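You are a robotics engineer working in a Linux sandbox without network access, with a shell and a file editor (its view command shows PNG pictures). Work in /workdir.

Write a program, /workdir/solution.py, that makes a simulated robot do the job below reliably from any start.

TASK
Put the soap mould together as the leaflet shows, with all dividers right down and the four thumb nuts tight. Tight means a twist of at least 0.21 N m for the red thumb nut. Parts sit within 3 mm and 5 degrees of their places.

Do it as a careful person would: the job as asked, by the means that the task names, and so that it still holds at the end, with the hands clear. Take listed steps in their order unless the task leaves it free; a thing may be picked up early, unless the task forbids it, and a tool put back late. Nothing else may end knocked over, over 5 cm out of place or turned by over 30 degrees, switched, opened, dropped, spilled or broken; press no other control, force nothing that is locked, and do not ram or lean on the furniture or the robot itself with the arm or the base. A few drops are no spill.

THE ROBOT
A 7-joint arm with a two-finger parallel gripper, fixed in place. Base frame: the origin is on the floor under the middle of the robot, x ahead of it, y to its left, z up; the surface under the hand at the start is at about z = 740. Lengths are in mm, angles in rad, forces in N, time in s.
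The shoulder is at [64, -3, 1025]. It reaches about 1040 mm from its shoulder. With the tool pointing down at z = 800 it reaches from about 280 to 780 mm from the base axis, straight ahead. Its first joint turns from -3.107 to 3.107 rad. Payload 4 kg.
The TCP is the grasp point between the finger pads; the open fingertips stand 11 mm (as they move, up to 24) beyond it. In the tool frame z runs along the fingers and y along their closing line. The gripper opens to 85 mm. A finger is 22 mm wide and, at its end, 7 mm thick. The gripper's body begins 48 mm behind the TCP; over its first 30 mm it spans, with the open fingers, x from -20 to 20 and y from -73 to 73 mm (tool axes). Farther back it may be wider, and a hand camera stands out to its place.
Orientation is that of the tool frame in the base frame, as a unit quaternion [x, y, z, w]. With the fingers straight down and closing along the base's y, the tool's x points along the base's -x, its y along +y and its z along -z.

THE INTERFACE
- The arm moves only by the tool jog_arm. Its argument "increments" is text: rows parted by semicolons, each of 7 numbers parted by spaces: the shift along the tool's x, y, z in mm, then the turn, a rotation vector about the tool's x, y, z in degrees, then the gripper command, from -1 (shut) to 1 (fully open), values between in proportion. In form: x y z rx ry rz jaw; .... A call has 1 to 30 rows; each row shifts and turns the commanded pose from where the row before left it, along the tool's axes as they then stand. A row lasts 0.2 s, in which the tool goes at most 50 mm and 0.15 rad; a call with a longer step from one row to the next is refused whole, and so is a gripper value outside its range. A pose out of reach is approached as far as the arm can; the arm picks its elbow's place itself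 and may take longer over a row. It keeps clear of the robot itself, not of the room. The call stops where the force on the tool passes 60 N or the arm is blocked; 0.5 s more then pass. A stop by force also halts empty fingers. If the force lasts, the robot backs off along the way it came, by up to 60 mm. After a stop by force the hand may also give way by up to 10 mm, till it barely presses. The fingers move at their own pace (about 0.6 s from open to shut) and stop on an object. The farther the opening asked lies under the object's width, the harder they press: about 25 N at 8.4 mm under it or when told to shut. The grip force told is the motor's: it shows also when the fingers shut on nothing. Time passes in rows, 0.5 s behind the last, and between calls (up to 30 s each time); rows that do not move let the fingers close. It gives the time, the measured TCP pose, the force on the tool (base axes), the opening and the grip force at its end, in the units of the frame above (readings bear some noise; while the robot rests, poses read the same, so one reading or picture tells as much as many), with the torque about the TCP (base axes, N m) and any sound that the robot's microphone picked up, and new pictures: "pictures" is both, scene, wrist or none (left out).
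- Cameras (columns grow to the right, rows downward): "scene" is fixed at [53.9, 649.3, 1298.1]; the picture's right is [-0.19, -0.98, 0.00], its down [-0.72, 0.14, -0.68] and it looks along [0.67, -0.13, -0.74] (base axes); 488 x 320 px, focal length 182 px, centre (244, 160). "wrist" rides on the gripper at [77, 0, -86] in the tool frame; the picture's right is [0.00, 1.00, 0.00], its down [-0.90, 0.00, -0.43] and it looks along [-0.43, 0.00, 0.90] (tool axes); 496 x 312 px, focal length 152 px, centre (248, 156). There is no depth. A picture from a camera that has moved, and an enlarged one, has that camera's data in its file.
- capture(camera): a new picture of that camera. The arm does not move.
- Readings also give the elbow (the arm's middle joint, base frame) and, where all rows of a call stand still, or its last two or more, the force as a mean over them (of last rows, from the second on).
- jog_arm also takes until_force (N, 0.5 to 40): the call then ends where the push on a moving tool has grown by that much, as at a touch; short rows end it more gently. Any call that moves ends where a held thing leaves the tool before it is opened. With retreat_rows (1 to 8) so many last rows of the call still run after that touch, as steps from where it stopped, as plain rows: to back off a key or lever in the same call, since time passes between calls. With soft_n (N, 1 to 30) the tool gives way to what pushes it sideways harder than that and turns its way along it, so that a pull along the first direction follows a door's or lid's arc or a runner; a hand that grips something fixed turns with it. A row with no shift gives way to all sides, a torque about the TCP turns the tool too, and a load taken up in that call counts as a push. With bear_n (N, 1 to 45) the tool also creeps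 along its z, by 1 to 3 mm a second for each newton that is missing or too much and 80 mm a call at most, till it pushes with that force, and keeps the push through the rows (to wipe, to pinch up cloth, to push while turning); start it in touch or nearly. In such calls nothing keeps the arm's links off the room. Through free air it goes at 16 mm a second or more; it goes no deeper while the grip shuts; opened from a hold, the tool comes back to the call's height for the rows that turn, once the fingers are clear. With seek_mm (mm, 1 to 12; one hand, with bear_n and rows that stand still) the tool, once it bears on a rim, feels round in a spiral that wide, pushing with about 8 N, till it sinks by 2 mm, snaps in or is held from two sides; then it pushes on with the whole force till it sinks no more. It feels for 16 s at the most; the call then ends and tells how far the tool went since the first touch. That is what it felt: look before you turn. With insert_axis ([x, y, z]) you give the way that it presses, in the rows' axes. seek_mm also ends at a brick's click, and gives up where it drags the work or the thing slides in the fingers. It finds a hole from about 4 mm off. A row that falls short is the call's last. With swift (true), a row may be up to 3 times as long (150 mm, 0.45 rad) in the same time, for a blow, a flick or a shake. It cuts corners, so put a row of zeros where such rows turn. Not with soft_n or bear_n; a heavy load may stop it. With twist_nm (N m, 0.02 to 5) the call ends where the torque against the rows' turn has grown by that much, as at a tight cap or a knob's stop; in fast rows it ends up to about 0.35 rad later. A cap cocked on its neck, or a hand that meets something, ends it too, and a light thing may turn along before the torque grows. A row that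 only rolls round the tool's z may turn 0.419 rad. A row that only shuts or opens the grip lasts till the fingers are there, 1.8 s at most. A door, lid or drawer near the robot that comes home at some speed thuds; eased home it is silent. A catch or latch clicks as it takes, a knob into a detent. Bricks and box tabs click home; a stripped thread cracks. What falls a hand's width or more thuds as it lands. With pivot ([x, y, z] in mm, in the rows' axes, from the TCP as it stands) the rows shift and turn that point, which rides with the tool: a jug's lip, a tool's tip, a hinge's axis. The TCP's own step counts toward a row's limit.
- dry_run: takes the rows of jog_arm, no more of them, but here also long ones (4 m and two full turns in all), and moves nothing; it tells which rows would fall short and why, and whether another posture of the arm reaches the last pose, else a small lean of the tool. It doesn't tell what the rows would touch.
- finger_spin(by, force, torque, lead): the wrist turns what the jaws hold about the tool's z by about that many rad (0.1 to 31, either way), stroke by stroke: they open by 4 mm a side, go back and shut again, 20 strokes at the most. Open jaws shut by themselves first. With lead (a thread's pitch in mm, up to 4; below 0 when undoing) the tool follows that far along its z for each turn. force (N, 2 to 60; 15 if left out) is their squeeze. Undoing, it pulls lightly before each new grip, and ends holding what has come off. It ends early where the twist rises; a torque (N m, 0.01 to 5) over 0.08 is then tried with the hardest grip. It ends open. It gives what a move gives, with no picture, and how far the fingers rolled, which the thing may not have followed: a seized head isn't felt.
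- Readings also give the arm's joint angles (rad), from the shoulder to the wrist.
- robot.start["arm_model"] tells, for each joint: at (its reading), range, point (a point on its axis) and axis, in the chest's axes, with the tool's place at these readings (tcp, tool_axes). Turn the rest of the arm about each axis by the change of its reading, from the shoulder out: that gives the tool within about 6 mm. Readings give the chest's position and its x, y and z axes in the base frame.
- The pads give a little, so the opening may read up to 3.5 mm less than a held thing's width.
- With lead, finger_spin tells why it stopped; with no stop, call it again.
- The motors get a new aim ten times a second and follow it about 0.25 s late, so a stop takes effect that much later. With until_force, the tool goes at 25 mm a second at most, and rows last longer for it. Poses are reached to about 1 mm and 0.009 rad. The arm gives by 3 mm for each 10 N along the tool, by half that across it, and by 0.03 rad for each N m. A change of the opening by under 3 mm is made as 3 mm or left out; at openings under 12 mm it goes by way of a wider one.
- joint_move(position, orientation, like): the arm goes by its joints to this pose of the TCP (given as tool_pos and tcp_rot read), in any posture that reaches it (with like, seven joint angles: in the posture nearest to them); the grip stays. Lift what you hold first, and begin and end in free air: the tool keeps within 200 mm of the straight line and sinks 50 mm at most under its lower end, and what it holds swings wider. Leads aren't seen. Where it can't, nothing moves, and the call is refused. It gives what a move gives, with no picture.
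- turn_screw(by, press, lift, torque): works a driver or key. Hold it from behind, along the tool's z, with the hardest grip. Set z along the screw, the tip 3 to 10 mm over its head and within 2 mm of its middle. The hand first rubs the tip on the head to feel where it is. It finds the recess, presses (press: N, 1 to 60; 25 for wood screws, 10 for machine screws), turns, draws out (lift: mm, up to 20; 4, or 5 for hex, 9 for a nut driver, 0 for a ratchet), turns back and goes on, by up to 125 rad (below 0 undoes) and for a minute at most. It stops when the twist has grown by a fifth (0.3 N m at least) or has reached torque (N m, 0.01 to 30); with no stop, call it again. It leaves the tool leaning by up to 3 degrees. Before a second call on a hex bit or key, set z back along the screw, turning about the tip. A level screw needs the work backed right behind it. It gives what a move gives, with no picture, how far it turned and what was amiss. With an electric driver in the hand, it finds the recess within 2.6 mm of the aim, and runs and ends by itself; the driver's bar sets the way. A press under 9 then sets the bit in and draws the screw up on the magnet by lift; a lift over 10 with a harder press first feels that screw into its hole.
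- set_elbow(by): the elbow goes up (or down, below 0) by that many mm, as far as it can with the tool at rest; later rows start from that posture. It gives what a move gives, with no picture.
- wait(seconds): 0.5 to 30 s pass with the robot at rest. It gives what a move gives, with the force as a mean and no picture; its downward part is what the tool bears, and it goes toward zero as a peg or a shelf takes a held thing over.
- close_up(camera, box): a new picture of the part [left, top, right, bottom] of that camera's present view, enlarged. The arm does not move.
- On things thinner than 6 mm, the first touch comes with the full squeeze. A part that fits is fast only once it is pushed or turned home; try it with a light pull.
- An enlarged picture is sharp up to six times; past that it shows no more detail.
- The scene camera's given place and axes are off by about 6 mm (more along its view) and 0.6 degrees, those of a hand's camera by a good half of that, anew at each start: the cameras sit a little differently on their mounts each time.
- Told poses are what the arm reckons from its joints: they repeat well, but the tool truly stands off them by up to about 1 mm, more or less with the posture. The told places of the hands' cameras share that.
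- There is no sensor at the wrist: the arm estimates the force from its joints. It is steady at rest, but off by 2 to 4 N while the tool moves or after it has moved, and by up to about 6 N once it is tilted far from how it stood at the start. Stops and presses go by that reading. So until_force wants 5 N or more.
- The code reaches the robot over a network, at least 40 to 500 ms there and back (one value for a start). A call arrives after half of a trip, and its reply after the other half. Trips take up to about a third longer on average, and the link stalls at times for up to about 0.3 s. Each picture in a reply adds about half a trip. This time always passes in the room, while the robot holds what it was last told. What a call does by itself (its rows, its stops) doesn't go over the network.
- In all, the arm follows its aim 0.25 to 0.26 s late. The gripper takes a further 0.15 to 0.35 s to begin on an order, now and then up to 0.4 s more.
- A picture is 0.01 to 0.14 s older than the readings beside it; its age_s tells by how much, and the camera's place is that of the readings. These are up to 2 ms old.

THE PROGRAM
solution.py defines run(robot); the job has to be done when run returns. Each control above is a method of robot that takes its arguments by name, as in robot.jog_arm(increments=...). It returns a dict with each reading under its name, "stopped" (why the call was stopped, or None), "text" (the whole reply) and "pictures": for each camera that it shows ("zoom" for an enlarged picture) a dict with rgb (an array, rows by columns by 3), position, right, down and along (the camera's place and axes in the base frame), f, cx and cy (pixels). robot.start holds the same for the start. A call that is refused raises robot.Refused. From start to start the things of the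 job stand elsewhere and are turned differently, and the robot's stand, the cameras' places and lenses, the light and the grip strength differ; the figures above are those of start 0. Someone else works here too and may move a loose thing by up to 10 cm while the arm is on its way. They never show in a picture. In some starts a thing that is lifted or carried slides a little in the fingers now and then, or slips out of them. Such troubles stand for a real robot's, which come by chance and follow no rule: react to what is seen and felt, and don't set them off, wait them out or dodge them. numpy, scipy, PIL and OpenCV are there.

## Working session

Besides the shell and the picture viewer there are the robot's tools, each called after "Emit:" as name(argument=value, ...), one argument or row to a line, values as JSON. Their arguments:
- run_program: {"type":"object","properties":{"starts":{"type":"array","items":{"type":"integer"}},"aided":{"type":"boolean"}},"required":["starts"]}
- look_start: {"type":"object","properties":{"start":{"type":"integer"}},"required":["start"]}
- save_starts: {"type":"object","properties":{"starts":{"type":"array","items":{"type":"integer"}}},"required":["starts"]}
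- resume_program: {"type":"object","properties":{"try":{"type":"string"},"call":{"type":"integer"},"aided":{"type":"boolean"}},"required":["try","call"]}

Start 0 reads:
time_s: 0.0
tool_pos: [313.9, 336.1, 1084.5]
tcp_rot: [0.0, 1.0, 0.0, 0.0]
force: [0.0, 0.0, 0.0]
ft_torque: [0.0, 0.0, 0.0]
grip_width: 85.1
gripper_force: 0.1
joint angles: [0.929, 0.262, 0.01, 1.428, -0.002, 1.452, 2.222]
elbow: [130.0, 83.9, 1430.9]
chest position: [0.2, -0.0, 1024.6]
chest axes: [[1.0, 0.0, 0.0], [0.0, 1.0, 0.0], [0.0, 0.0, 1.0]]
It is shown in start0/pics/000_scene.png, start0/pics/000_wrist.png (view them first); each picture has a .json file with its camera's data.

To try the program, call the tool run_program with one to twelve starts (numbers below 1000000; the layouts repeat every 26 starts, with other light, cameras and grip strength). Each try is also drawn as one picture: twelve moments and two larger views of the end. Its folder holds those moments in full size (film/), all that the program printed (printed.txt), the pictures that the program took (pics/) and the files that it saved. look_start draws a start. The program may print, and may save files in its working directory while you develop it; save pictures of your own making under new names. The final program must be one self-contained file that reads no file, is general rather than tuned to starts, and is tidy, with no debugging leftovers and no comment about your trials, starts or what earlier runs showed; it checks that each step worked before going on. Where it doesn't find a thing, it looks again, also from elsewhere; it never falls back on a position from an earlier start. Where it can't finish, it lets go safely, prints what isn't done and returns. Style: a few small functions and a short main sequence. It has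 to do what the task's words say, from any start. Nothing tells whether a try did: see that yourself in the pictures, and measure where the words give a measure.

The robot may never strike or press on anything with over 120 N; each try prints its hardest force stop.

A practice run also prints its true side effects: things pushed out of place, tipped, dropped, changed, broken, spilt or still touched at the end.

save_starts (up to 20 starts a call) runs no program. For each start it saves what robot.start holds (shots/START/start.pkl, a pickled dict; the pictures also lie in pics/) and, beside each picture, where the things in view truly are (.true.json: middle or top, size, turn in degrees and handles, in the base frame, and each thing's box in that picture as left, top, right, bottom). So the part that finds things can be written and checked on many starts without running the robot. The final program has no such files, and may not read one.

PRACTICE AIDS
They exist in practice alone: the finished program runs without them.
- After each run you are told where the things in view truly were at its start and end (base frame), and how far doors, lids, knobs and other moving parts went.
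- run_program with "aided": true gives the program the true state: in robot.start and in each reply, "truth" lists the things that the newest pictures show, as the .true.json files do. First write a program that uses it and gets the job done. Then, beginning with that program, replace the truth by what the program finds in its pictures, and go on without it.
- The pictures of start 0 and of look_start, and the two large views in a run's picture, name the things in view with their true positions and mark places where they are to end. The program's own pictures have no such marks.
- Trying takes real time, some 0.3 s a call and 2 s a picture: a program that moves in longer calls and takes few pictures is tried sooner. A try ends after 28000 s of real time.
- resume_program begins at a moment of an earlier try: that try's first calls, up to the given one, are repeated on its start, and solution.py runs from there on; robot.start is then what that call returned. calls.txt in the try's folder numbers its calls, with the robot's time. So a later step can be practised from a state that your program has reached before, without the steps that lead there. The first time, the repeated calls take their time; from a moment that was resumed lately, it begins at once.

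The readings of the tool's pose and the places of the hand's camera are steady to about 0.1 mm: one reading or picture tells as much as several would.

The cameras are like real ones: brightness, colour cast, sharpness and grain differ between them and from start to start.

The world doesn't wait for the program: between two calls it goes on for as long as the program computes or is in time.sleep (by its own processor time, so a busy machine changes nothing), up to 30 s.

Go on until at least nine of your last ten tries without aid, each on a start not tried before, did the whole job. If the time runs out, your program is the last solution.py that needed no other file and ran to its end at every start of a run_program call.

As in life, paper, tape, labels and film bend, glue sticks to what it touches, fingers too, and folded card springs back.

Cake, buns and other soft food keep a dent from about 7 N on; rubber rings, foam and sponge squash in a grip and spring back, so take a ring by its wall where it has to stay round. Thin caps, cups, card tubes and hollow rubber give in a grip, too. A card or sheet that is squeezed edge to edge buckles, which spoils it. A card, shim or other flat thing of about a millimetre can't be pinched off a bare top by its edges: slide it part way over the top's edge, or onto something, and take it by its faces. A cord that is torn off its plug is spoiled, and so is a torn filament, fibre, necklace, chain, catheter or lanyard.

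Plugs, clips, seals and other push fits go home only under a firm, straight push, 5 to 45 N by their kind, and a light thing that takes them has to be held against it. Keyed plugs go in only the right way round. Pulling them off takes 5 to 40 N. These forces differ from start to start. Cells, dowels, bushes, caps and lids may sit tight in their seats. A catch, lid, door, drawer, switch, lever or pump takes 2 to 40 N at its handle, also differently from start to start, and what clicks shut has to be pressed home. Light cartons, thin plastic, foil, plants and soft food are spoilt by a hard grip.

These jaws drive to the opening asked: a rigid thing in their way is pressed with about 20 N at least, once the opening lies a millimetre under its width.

```bash
cd /workdir; ls -laR . | head -50; cat start0/pics/*.json; nproc; free -g; python3 -c "import numpy, scipy, cv2, PIL; print(numpy.__version__, scipy.__version__, cv2.__version__, PIL.__version__)"
```

```text
.:
total 16
drwxr-xr-x  4 agent agent 4096 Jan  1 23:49 .
drwxr-xr-x 22 root  root  4096 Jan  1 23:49 ..
drwxr-xr-x  2 agent agent 4096 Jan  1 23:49 pics
drwxr-xr-x  3 agent agent 4096 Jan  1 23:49 start0

./pics:
total 8
drwxr-xr-x 2 agent agent 4096 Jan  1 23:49 .
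drwxr-xr-x 4 agent agent 4096 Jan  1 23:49 ..

./start0:
total 12
drwxr-xr-x 3 agent agent 4096 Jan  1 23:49 .
drwxr-xr-x 4 agent agent 4096 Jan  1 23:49 ..
drwxr-xr-x 2 agent agent 4096 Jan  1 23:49 pics

./start0/pics:
total 516
drwxr-xr-x 2 agent agent   4096 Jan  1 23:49 .
drwxr-xr-x 3 agent agent   4096 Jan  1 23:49 ..
-rw-r--r-- 1 agent agent    196 Jan  1  1970 000_scene.json
-rw-r--r-- 1 agent agent 281025 Jan  1  1970 000_scene.png
-rw-r--r-- 1 agent agent    190 Jan  1  1970 000_wrist.json
-rw-r--r-- 1 agent agent 225841 Jan  1  1970 000_wrist.png
{"position": [53.9, 649.3, 1298.1], "right": [-0.1881, -0.9822, 0.0], "down": [-0.7222, 0.1383, -0.6777], "along": [0.6656, -0.1275, -0.7353], "f": 181.6, "cx": 244.0, "cy": 160.0, "age_s": 0.022}{"position": [237.8, 336.1, 1170.0], "right": [0.0017, 1.0, -0.001], "down": [0.9028, -0.0011, 0.43], "along": [0.43, -0.0017, -0.9028], "f": 151.5, "cx": 248.0, "cy": 156.0, "age_s": 0.021}2
               total        used        free      shared  buff/cache   available
Mem:               3           0           3           0           0           3
Swap:              0           0           0
2.3.5 1.16.1 4.12.0 12.3.0
```

View /workdir/start0/pics/000_scene.png

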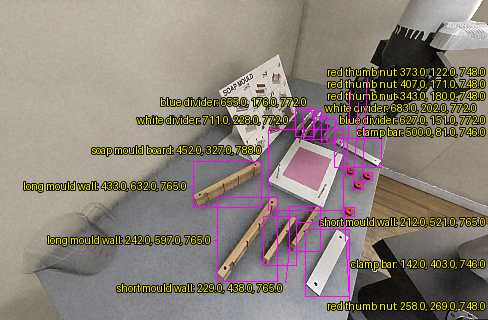

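View /workdir/start0/pics/000_wrist.png

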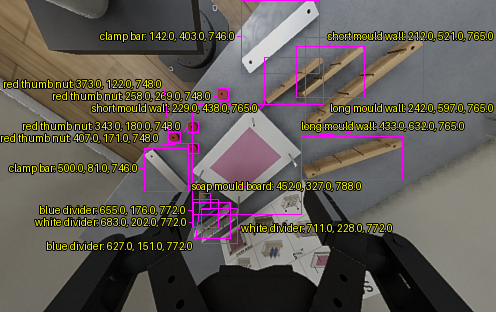

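Emit:
save_starts(
  starts=[0,1,2,3,4,5,6,7,8,9,10,11,12],
)

```text
shots/0: start.pkl, pics/000_scene.true.json, pics/000_wrist.true.json
shots/1: start.pkl, pics/000_scene.true.json, pics/000_wrist.true.json
shots/2: start.pkl, pics/000_scene.true.json, pics/000_wrist.true.json
shots/3: start.pkl, pics/000_scene.true.json, pics/000_wrist.true.json
shots/4: start.pkl, pics/000_scene.true.json, pics/000_wrist.true.json
shots/5: start.pkl, pics/000_scene.true.json, pics/000_wrist.true.json
shots/6: start.pkl, pics/000_scene.true.json, pics/000_wrist.true.json
shots/7: start.pkl, pics/000_scene.true.json, pics/000_wrist.true.json
shots/8: start.pkl, pics/000_scene.true.json, pics/000_wrist.true.json
shots/9: start.pkl, pics/000_scene.true.json, pics/000_wrist.true.json
shots/10: start.pkl, pics/000_scene.true.json, pics/000_wrist.true.json
shots/11: start.pkl, pics/000_scene.true.json, pics/000_wrist.true.json
shots/12: start.pkl, pics/000_scene.true.json, pics/000_wrist.true.json
```

Emit:
look_start(
  start=1,
)

```text
time_s: 0.0
tool_pos: [257.6, 381.3, 1079.6]
tcp_rot: [0.0, 1.0, 0.0, 0.0]
force: [0.0, 0.0, 0.0]
ft_torque: [0.0, 0.0, 0.0]
grip_width: 85.1
gripper_force: 0.1
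joint angles: [1.056, 0.286, -0.045, 1.412, 0.014, 1.445, 2.04]
elbow: [123.0, 100.1, 1428.9]
chest position: [-0.0, -0.1, 1024.9]
chest axes: [[1.0, 0.0, 0.0], [0.0, 1.0, 0.0], [0.0, 0.0, 1.0]]
pictures: runs/002_start1/pics/000_scene.png, runs/002_start1/pics/000_wrist.png
```

```bash
cd /workdir; cat shots/0/pics/000_scene.true.json; echo; cat shots/0/pics/000_wrist.true.json; echo; python3 -c "
import pickle
s=pickle.load(open('shots/0/start.pkl','rb'))
for k,v in s.items():
    if k!='pictures': print(k, v)
for k,v in s['pictures'].items():
    print(k,{a:(b if a!='rgb' else b.shape) for a,b in v.items()})
"; ls shots/0/pics
```

```text
{"time_s": 0.0, "things": [{"name": "soap mould board", "centre": [452.0, 327.0, 788.0], "size": [280.0, 200.0, 96.0], "yaw": -44.0, "tilt": 0, "foot_top_z": [740.0, 836.0], "box": [268, 129, 343, 210]}, {"name": "long mould wall", "centre": [433.0, 632.0, 765.0], "size": [260.0, 18.0, 50.0], "yaw": -67.0, "tilt": 0, "foot_top_z": [740.0, 790.0], "box": [193, 161, 261, 207]}, {"name": "short mould wall", "centre": [212.0, 521.0, 765.0], "size": [142.0, 12.0, 50.0], "yaw": -51.0, "tilt": 0, "foot_top_z": [740.0, 790.0], "box": [263, 216, 296, 265]}, {"name": "long mould wall", "centre": [242.0, 597.0, 765.0], "size": [260.0, 18.0, 50.0], "yaw": -48.0, "tilt": 0, "foot_top_z": [740.0, 790.0], "box": [217, 197, 277, 281]}, {"name": "short mould wall", "centre": [229.0, 438.0, 765.0], "size": [142.0, 12.0, 50.0], "yaw": -53.0, "tilt": 0, "foot_top_z": [740.0, 790.0], "box": [289, 206, 320, 251]}, {"name": "white divider", "centre": [683.0, 202.0, 772.0], "size": [186.0, 4.0, 48.0], "yaw": -48.0, "tilt": 0, "foot_top_z": [748.0, 796.0], "box": [303, 111, 321, 139]}, {"name": "blue divider", "centre": [627.0, 151.0, 772.0], "size": [142.0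, 4.0, 48.0], "yaw": -48.0, "tilt": 0, "foot_top_z": [748.0, 796.0], "box": [321, 119, 335, 143]}, {"name": "clamp bar", "centre": [142.0, 403.0, 746.0], "size": [184.0, 36.0, 12.0], "yaw": -53.0, "tilt": 0, "foot_top_z": [740.0, 752.0], "box": [305, 229, 349, 296]}, {"name": "white divider", "centre": [711.0, 228.0, 772.0], "size": [186.0, 4.0, 48.0], "yaw": -48.0, "tilt": 0, "foot_top_z": [748.0, 796.0], "box": [295, 109, 314, 136]}, {"name": "blue divider", "centre": [655.0, 176.0, 772.0], "size": [142.0, 4.0, 48.0], "yaw": -48.0, "tilt": 0, "foot_top_z": [748.0, 796.0], "box": [313, 116, 327, 139]}, {"name": "clamp bar", "centre": [500.0, 81.0, 746.0], "size": [184.0, 36.0, 12.0], "yaw": 31.0, "tilt": 0, "foot_top_z": [740.0, 752.0], "box": [334, 138, 381, 167]}, {"name": "red thumb nut", "centre": [258.0, 269.0, 748.0], "size": [28.0, 28.0, 16.0], "yaw": 86.0, "tilt": 0, "foot_top_z": [740.0, 756.0], "box": [344, 207, 354, 216]}, {"name": "red thumb nut", "centre": [343.0, 180.0, 748.0], "size": [28.0, 28.0, 16.0], "yaw": 124.0, "tilt": 0, "foot_top_z": [740.0, 756.0], "box": [353, 181, 363, 189]}, {"name": "red thumb nut", "centre": [407.0, 171.0, 748.0], "size": [28.0, 28.0, 16.0], "yaw": -39.0, "tilt": 0, "foot_top_z": [740.0, 756.0], "box": [346, 167, 354, 175]}, {"name": "red thumb nut", "centre": [373.0, 122.0, 748.0], "size": [28.0, 28.0, 16.0], "yaw": 94.0, "tilt": 0, "foot_top_z": [740.0, 756.0], "box": [362, 172, 372, 180]}]}
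{"time_s": 0.0, "things": [{"name": "soap mould board", "centre": [452.0, 327.0, 788.0], "size": [280.0, 200.0, 96.0], "yaw": -44.0, "tilt": 0, "foot_top_z": [740.0, 836.0], "box": [192, 104, 301, 214]}, {"name": "long mould wall", "centre": [433.0, 632.0, 765.0], "size": [260.0, 18.0, 50.0], "yaw": -67.0, "tilt": 0, "foot_top_z": [740.0, 790.0], "box": [301, 136, 402, 179]}, {"name": "short mould wall", "centre": [212.0, 521.0, 765.0], "size": [142.0, 12.0, 50.0], "yaw": -51.0, "tilt": 0, "foot_top_z": [740.0, 790.0], "box": [296, 46, 364, 97]}, {"name": "long mould wall", "centre": [242.0, 597.0, 765.0], "size": [260.0, 18.0, 50.0], "yaw": -48.0, "tilt": 0, "foot_top_z": [740.0, 790.0], "box": [305, 37, 423, 127]}, {"name": "short mould wall", "centre": [229.0, 438.0, 765.0], "size": [142.0, 12.0, 50.0], "yaw": -53.0, "tilt": 0, "foot_top_z": [740.0, 790.0], "box": [264, 57, 323, 104]}, {"name": "white divider", "centre": [683.0, 202.0, 772.0], "size": [186.0, 4.0, 48.0], "yaw": -48.0, "tilt": 0, "foot_top_z": [748.0, 796.0], "box": [193, 202, 230, 238]}, {"name": "blue divider", "centre": [627.0, 151.0, 772.0], "size": [142.0, 4.0, 48.0], "yaw": -48.0, "tilt": 0, "foot_top_z": [748.0, 796.0], "box": [199, 193, 210, 209]}, {"name": "clamp bar", "centre": [142.0, 403.0, 746.0], "size": [184.0, 36.0, 12.0], "yaw": -53.0, "tilt": 0, "foot_top_z": [740.0, 752.0], "box": [241, 0, 319, 73]}, {"name": "white divider", "centre": [711.0, 228.0, 772.0], "size": [186.0, 4.0, 48.0], "yaw": -48.0, "tilt": 0, "foot_top_z": [748.0, 796.0], "box": [201, 208, 237, 243]}, {"name": "blue divider", "centre": [655.0, 176.0, 772.0], "size": [142.0, 4.0, 48.0], "yaw": -48.0, "tilt": 0, "foot_top_z": [748.0, 796.0], "box": [192, 199, 218, 227]}, {"name": "clamp bar", "centre": [500.0, 81.0, 746.0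], "size": [184.0, 36.0, 12.0], "yaw": 31.0, "tilt": 0, "foot_top_z": [740.0, 752.0], "box": [144, 148, 188, 191]}, {"name": "red thumb nut", "centre": [258.0, 269.0, 748.0], "size": [28.0, 28.0, 16.0], "yaw": 86.0, "tilt": 0, "foot_top_z": [740.0, 756.0], "box": [217, 88, 228, 100]}, {"name": "red thumb nut", "centre": [343.0, 180.0, 748.0], "size": [28.0, 28.0, 16.0], "yaw": 124.0, "tilt": 0, "foot_top_z": [740.0, 756.0], "box": [187, 121, 198, 132]}, {"name": "red thumb nut", "centre": [407.0, 171.0, 748.0], "size": [28.0, 28.0, 16.0], "yaw": -39.0, "tilt": 0, "foot_top_z": [740.0, 756.0], "box": [188, 143, 198, 153]}, {"name": "red thumb nut", "centre": [373.0, 122.0, 748.0], "size": [28.0, 28.0, 16.0], "yaw": 94.0, "tilt": 0, "foot_top_z": [740.0, 756.0], "box": [168, 132, 180, 142]}]}
stopped None
text time_s: 0.0
tool_pos: [313.9, 336.1, 1084.5]
tcp_rot: [0.0, 1.0, 0.0, 0.0]
force: [0.0, 0.0, 0.0]
ft_torque: [0.0, 0.0, 0.0]
grip_width: 85.1
gripper_force: 0.1
joint angles: [0.929, 0.262, 0.01, 1.428, -0.002, 1.452, 2.222]
elbow: [130.0, 83.9, 1430.9]
chest position: [0.2, -0.0, 1024.6]
chest axes: [[1.0, 0.0, 0.0], [0.0, 1.0, 0.0], [0.0, 0.0, 1.0]]
time_s 0.0
tool_pos [313.9, 336.1, 1084.5]
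tcp_rot [0.0, 1.0, 0.0, 0.0]
force [0.0, 0.0, 0.0]
ft_torque [0.0, 0.0, 0.0]
grip_width 85.1
gripper_force 0.1
joint angles [0.929, 0.262, 0.01, 1.428, -0.002, 1.452, 2.222]
elbow [130.0, 83.9, 1430.9]
chest position [0.2, -0.0, 1024.6]
chest axes [[1.0, 0.0, 0.0], [0.0, 1.0, 0.0], [0.0, 0.0, 1.0]]
arm_model {'at': [0.92869, 0.26232, 0.0103, 1.4275, -0.00227, 1.45229, 2.2225], 'range': [[-3.05433, 3.05433], [-2.19911, 2.19911], [-3.05433, 3.05433], [0.03491, 2.53073], [-3.05433, 3.05433], [-2.04204, 2.04204], [-3.05433, 3.05433]], 'point': [[60.0, 0.0, -128.4], [64.3, -3.2, 0.0], [102.1, 36.6, 203.2], [129.7, 84.2, 406.3], [250.3, 252.5, 381.6], [314.0, 336.2, 369.0], [313.8, 336.2, 201.5]], 'axis': [[0.0, 0.0, 1.0], [-0.8008, 0.5989, 0.0], [-0.1553, -0.2077, -0.9658], [-0.7948, 0.6069, -0.0027], [-0.6028, -0.789, 0.1188], [-0.7946, 0.6071, -0.0004], [0.0001, 0.0007, 1.0]], 'slides': [False, False, False, False, False, False, False], 'tcp': [313.8, 336.1, 59.5], 'tool_axes': [[-1.0, 0.0007, 0.0001], [0.0007, 1.0, -0.0007], [-0.0001, -0.0007, -1.0]]}
scene {'position': array([  53.9,  649.3, 1298.1]), 'right': array([-0.1881, -0.9822,  0.    ]), 'down': array([-0.7222,  0.1383, -0.6777]), 'along': array([ 0.6656, -0.1275, -0.7353]), 'f': 181.6, 'cx': 244.0, 'cy': 160.0, 'age_s': 0.022, 'rgb': (320, 488, 3)}
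wrist {'position': array([ 237.8,  336.1, 1170. ]), 'right': array([ 0.0017,  1.    , -0.001 ]), 'down': array([ 0.9028, -0.0011,  0.43  ]), 'along': array([ 0.43  , -0.0017, -0.9028]), 'f': 151.5, 'cx': 248.0, 'cy': 156.0, 'age_s': 0.021, 'rgb': (312, 496, 3)}
000_scene.json
000_scene.png
000_scene.true.json
000_wrist.json
000_wrist.png
000_wrist.true.json
```

View /workdir/runs/002_start1/pics/000_scene.png

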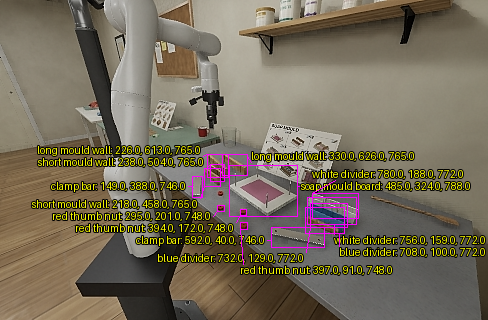

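Emit:
save_starts(
  starts=[13,14,15,16,17,18,19,20,21,22,23,24,25],
)

```text
shots/13: start.pkl, pics/000_scene.true.json, pics/000_wrist.true.json
shots/14: start.pkl, pics/000_scene.true.json, pics/000_wrist.true.json
shots/15: start.pkl, pics/000_scene.true.json, pics/000_wrist.true.json
shots/16: start.pkl, pics/000_scene.true.json, pics/000_wrist.true.json
shots/17: start.pkl, pics/000_scene.true.json, pics/000_wrist.true.json
shots/18: start.pkl, pics/000_scene.true.json, pics/000_wrist.true.json
shots/19: start.pkl, pics/000_scene.true.json, pics/000_wrist.true.json
shots/20: start.pkl, pics/000_scene.true.json, pics/000_wrist.true.json
shots/21: start.pkl, pics/000_scene.true.json, pics/000_wrist.true.json
shots/22: start.pkl, pics/000_scene.true.json, pics/000_wrist.true.json
shots/23: start.pkl, pics/000_scene.true.json, pics/000_wrist.true.json
shots/24: start.pkl, pics/000_scene.true.json, pics/000_wrist.true.json
shots/25: start.pkl, pics/000_scene.true.json, pics/000_wrist.true.json
```

```bash
cd /workdir; cat > layouts.py <<'E'
import json,pickle,numpy as np,cv2
tiles=[]
for s in range(26):
    st=pickle.load(open(f'shots/{s}/start.pkl','rb'))
    th={}
    for c in('scene','wrist'):
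        for t in json.load(open(f'shots/{s}/pics/000_{c}.true.json'))['things']:
            th[(t['name'],tuple(t['centre']))]=t
    im=np.full((400,400,3),255,np.uint8)
    P=lambda p:(int(200-p[1]*0.22),int(300-p[0]*0.3*0.22/0.3*1))
    P=lambda p:(int(200-p[1]*0.25),int(300-p[0]*0.25))
    for r in(280,780): cv2.circle(im,P((0,0)),int(r*.25),(200,200,200))
    for t in th.values():
        a=np.radians(t['yaw']);u=np.array([np.cos(a),np.sin(a)]);v=np.array([-u[1],u[0]])
        c=np.array(t['centre'][:2]);L,W=t['size'][:2]
        pts=np.array([P(c+u*L/2*i+v*W/2*j) for i,j in((1,1),(1,-1),(-1,-1),(-1,1))])
        col={'red':(0,0,255),'blu':(255,0,0),'whi':(150,150,150),'cla':(0,150,0),'lon':(0,100,200),'sho':(0,160,220),'soa':(200,0,200)}.get(t['name'][:3],(0,0,0))
        cv2.polylines(im,[pts],True,col,1)
    cv2.circle(im,P(st['tool_pos']),3,(0,0,0),-1)
    cv2.circle(im,P(st['pictures']['scene']['position']),5,(0,0,0),1)
    cv2.putText(im,str(s),(5,20),0,.7,(0,0,0),2)
    tiles.append(im)
    b=[t for t in th.values() if t['name'].startswith('soap')][0]
    print(s,len(th),b['centre'],b['size'],b['yaw'],st['tool_pos'],st['tcp_rot'],st['pictures']['scene']['position'],st['pictures']['scene']['f'],st['pictures']['wrist']['f'],st['pictures']['wrist']['rgb'].shape, sorted(set((t['name'],tuple(t['size'])) for t in th.values())) if s<3 else '')
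tiles+= [np.full_like(tiles[0],255)]*4
cv2.imwrite('lay.png',np.vstack([np.hstack(tiles[i*5:i*5+5]) for i in range(6)]))
E
python3 layouts.py
```

```text
0 15 [452.0, 327.0, 788.0] [280.0, 200.0, 96.0] -44.0 [313.9, 336.1, 1084.5] [0.0, 1.0, 0.0, 0.0] [  53.9  649.3 1298.1] 181.6 151.5 (312, 496, 3) [('blue divider', (142.0, 4.0, 48.0)), ('clamp bar', (184.0, 36.0, 12.0)), ('long mould wall', (260.0, 18.0, 50.0)), ('red thumb nut', (28.0, 28.0, 16.0)), ('short mould wall', (142.0, 12.0, 50.0)), ('soap mould board', (280.0, 200.0, 96.0)), ('white divider', (186.0, 4.0, 48.0))]
1 15 [485.0, 324.0, 788.0] [280.0, 200.0, 96.0] -51.0 [257.6, 381.3, 1079.6] [0.0, 1.0, 0.0, 0.0] [ 400.  -494.7 1300.1] 193.4 151.5 (312, 496, 3) [('blue divider', (142.0, 4.0, 48.0)), ('clamp bar', (184.0, 36.0, 12.0)), ('long mould wall', (260.0, 18.0, 50.0)), ('red thumb nut', (28.0, 28.0, 16.0)), ('short mould wall', (142.0, 12.0, 50.0)), ('soap mould board', (280.0, 200.0, 96.0)), ('white divider', (186.0, 4.0, 48.0))]
2 15 [462.0, 432.0, 788.0] [280.0, 200.0, 96.0] -45.0 [74.0, 368.9, 1109.1] [0.0, 1.0, 0.0, 0.0] [ 219.7  649.3 1456.6] 163.5 151.5 (312, 496, 3) [('blue divider', (142.0, 4.0, 48.0)), ('clamp bar', (184.0, 36.0, 12.0)), ('long mould wall', (260.0, 18.0, 50.0)), ('red thumb nut', (28.0, 28.0, 16.0)), ('short mould wall', (142.0, 12.0, 50.0)), ('soap mould board', (280.0, 200.0, 96.0)), ('white divider', (186.0, 4.0, 48.0))]
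3 16 [498.0, 341.0, 788.0] [280.0, 200.0, 96.0] -41.0 [507.2, 132.3, 1097.4] [0.0, 1.0, 0.001, 0.0] [  54.3  650.3 1298.4] 163.5 151.5 (312, 496, 3) 
4 16 [531.0, -180.0, 788.0] [280.0, 200.0, 96.0] -94.0 [483.2, -248.4, 1018.3] [0.0, 1.0, 0.0, 0.0] [ 222.3  646.8 1458.1] 225.1 151.5 (312, 496, 3) 
5 15 [576.0, 335.0, 788.0] [280.0, 200.0, 96.0] -39.0 [423.5, 179.2, 1115.6] [0.0, 1.0, 0.0, 0.0] [ 222.5  648.3 1457.4] 201.5 151.5 (312, 496, 3) 
6 16 [526.0, -85.0, 788.0] [280.0, 200.0, 96.0] -85.0 [464.6, -168.7, 1052.4] [0.0, 1.0, 0.0, 0.001] [ 223.5  498.6 1457.9] 199.5 151.5 (312, 496, 3) 
7 15 [576.0, 317.0, 788.0] [280.0, 200.0, 96.0] -50.0 [459.5, -23.9, 1087.6] [0.0, 1.0, 0.0, 0.001] [ 223.7  649.  1457.9] 174.3 151.5 (312, 496, 3) 
8 15 [504.0, 295.0, 788.0] [280.0, 200.0, 96.0] -46.0 [326.0, 337.8, 1085.5] [0.0, 1.0, 0.001, 0.0] [ 399.9  648.  1456.9] 195.3 151.5 (312, 496, 3) 
9 15 [458.0, 480.0, 788.0] [280.0, 200.0, 96.0] -45.0 [459.9, -3.3, 1078.5] [0.0, 1.0, -0.001, 0.0] [  53.   500.1 1297.4] 163.5 151.5 (312, 496, 3) 
10 15 [522.0, 386.0, 788.0] [280.0, 200.0, 96.0] -45.0 [116.8, 357.1, 1116.9] [0.0, 1.0, 0.0, 0.0] [ 220.7 -494.3 1301.1] 192.8 151.5 (312, 496, 3) 
11 15 [466.0, 360.0, 788.0] [280.0, 200.0, 96.0] -35.0 [451.1, -82.2, 1090.5] [0.0, 1.0, 0.0, 0.0] [  54.1  649.8 1458.2] 163.5 151.5 (312, 496, 3) 
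12 16 [539.0, 321.0, 788.0] [280.0, 200.0, 96.0] -45.0 [469.6, 282.6, 1057.5] [0.0, 1.0, 0.0, 0.0] [  53.3  498.4 1297.8] 185.4 151.5 (312, 496, 3) 
13 15 [499.0, 428.0, 788.0] [280.0, 200.0, 96.0] -46.0 [256.3, 382.0, 1091.0] [-0.001, 1.0, 0.001, 0.001] [  53.6  649.1 1298. ] 163.5 151.5 (312, 496, 3) 
14 15 [524.0, -115.0, 788.0] [280.0, 200.0, 96.0] -93.0 [484.7, 246.1, 1025.0] [0.001, 1.0, 0.0, 0.0] [ 400.1 -497.5 1457.1] 163.5 151.5 (312, 496, 3) 
15 16 [513.0, 302.0, 788.0] [280.0, 200.0, 96.0] -38.0 [446.1, 86.0, 1039.9] [0.0, 1.0, 0.0, 0.0] [  53.   499.3 1457.4] 203.7 151.5 (312, 496, 3) 
16 16 [427.0, 441.0, 788.0] [280.0, 200.0, 96.0] -45.0 [474.5, -15.6, 1054.7] [0.001, 1.0, 0.0, 0.001] [ 399.4  497.9 1457. ] 163.5 151.5 (312, 496, 3) 
17 16 [440.0, 411.0, 788.0] [280.0, 200.0, 96.0] -42.0 [438.2, 138.3, 1104.1] [0.0, 1.0, 0.0, 0.0] [  53.1  648.6 1457.2] 187.5 151.5 (312, 496, 3) 
18 15 [457.0, 409.0, 788.0] [280.0, 200.0, 96.0] 135.0 [62.1, 457.2, 1074.7] [0.0, 1.0, 0.0, 0.0] [ 399.5  648.5 1456.6] 198.8 151.5 (312, 496, 3) 
19 15 [551.0, 241.0, 788.0] [280.0, 200.0, 96.0] 134.0 [492.8, -70.6, 1068.4] [0.001, 1.0, 0.0, 0.0] [  54.4  649.2 1458.4] 163.8 151.5 (312, 496, 3) 
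20 15 [530.0, -210.0, 788.0] [280.0, 200.0, 96.0] -93.0 [451.9, -83.0, 1058.3] [0.003, 1.0, 0.0, 0.0] [  54.3 -500.4 1458.3] 196.3 151.5 (312, 496, 3) 
21 15 [524.0, 433.0, 788.0] [280.0, 200.0, 96.0] -41.0 [169.3, 428.1, 1063.7] [0.0, 1.0, 0.0, 0.001] [ 219.7  648.2 1296.9] 163.5 151.5 (312, 496, 3) 
22 16 [404.0, 362.0, 788.0] [280.0, 200.0, 96.0] -49.0 [457.5, 46.3, 1078.2] [0.0, 1.0, 0.0, 0.0] [ 399.1  647.6 1457.2] 182.1 151.5 (312, 496, 3) 
23 16 [557.0, -104.0, 788.0] [280.0, 200.0, 96.0] -89.0 [479.9, -255.5, 1038.8] [0.0, 1.0, 0.0, 0.0] [ 221.3  495.8 1298.5] 186.0 151.5 (312, 496, 3) 
24 15 [527.0, 297.0, 788.0] [280.0, 200.0, 96.0] -38.0 [375.2, 265.6, 1031.2] [0.0, 1.0, 0.001, 0.001] [ 220.3  646.5 1297.7] 183.2 151.5 (312, 496, 3) 
25 15 [538.0, -122.0, 788.0] [280.0, 200.0, 96.0] -85.0 [236.8, -380.6, 1096.2] [0.0, 1.0, 0.0, 0.0] [ 401.1 -498.1 1457. ] 195.6 151.5 (312, 496, 3) 
```

View /workdir/lay.png

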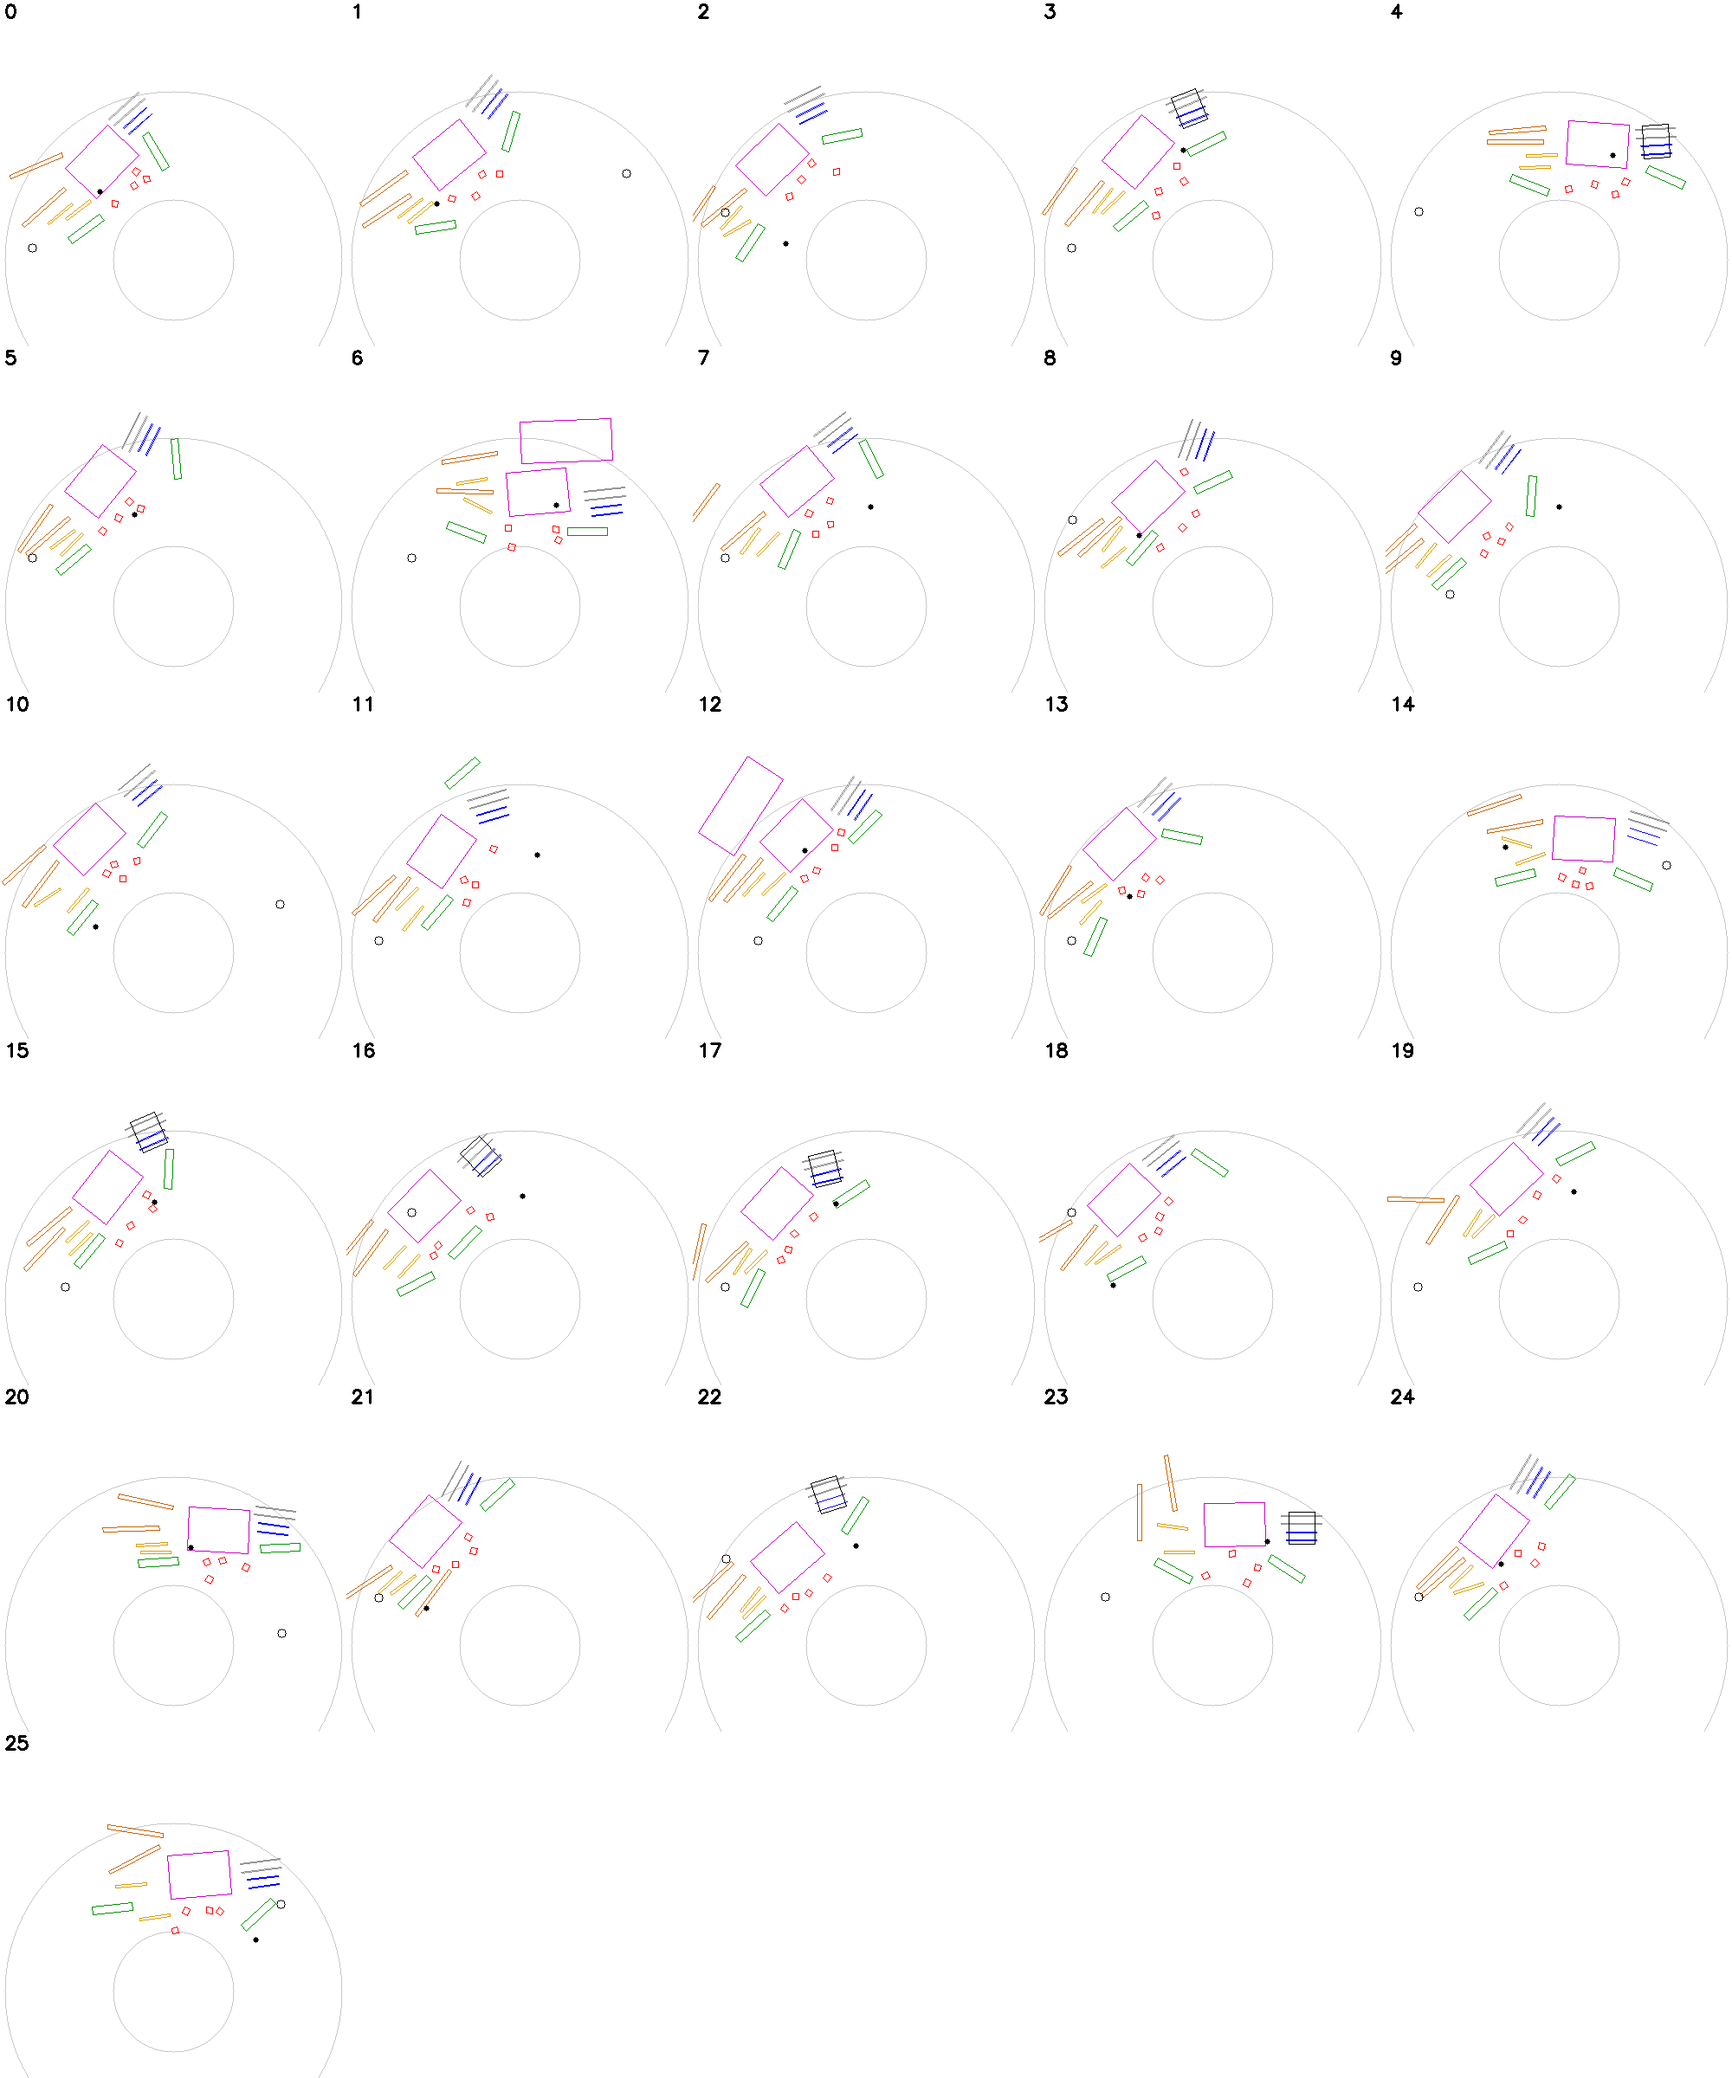

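```bash
cd /workdir; python3 -c "
import json,pickle,numpy as np,cv2
for c in ('scene','wrist'):
  T=[]
  for s in range(26):
    st=pickle.load(open(f'shots/{s}/start.pkl','rb'))
    im=st['pictures'][c]['rgb'][:,:,::-1].copy()
    o=np.zeros((320,496,3),np.uint8);o[:im.shape[0],:im.shape[1]]=im[:320,:496]
    cv2.putText(o,str(s),(5,20),0,.7,(0,0,255),2)
    T.append(o)
  T+=[T[0]*0]*2
  cv2.imwrite(c+'_all.png',np.vstack([np.hstack(T[i*4:i*4+4]) for i in range(7)]))
for s in range(26):
    th={}
    for c in('scene','wrist'):
        for t in json.load(open(f'shots/{s}/pics/000_{c}.true.json'))['things']:
            th[(t['name'],tuple(t['centre']))]=t
    print(s,[(t['name'],t['centre'],t['size'],t['yaw']) for t in th.values() if t['name'] not in ('blue divider','clamp bar','long mould wall','red thumb nut','short mould wall','soap mould board','white divider')], set((t['name'],tuple(t['size']),tuple(t['foot_top_z'])) for t in th.values()).__len__())
"
```

```text
0 [] 7
1 [] 7
2 [] 7
3 [('divider holder', [698.0, 107.0, 751.0], [120.0, 150.0, 22.0], -68.0)] 8
4 [('divider holder', [546.0, -450.0, 751.0], [120.0, 150.0, 22.0], -87.0)] 8
5 [] 7
6 [('soap mould leaflet', [762.0, -216.0, 873.0], [420.0, 193.0, 265.0], -88.0)] 8
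7 [] 7
8 [] 7
9 [] 7
10 [] 7
11 [] 7
12 [('soap mould leaflet', [676.0, 578.0, 873.0], [420.0, 193.0, 265.0], -33.0)] 8
13 [] 7
14 [] 7
15 [('divider holder', [768.0, 112.0, 751.0], [120.0, 150.0, 22.0], -66.0)] 8
16 [('divider holder', [656.0, 179.0, 751.0], [120.0, 150.0, 22.0], -46.0)] 8
17 [('divider holder', [600.0, 190.0, 751.0], [120.0, 150.0, 22.0], -76.0)] 8
18 [] 7
19 [] 7
20 [] 7
21 [] 7
22 [('divider holder', [694.0, 172.0, 751.0], [120.0, 150.0, 22.0], -72.0)] 8
23 [('divider holder', [541.0, -412.0, 751.0], [120.0, 150.0, 22.0], -90.0)] 8
24 [] 7
25 [] 7
```

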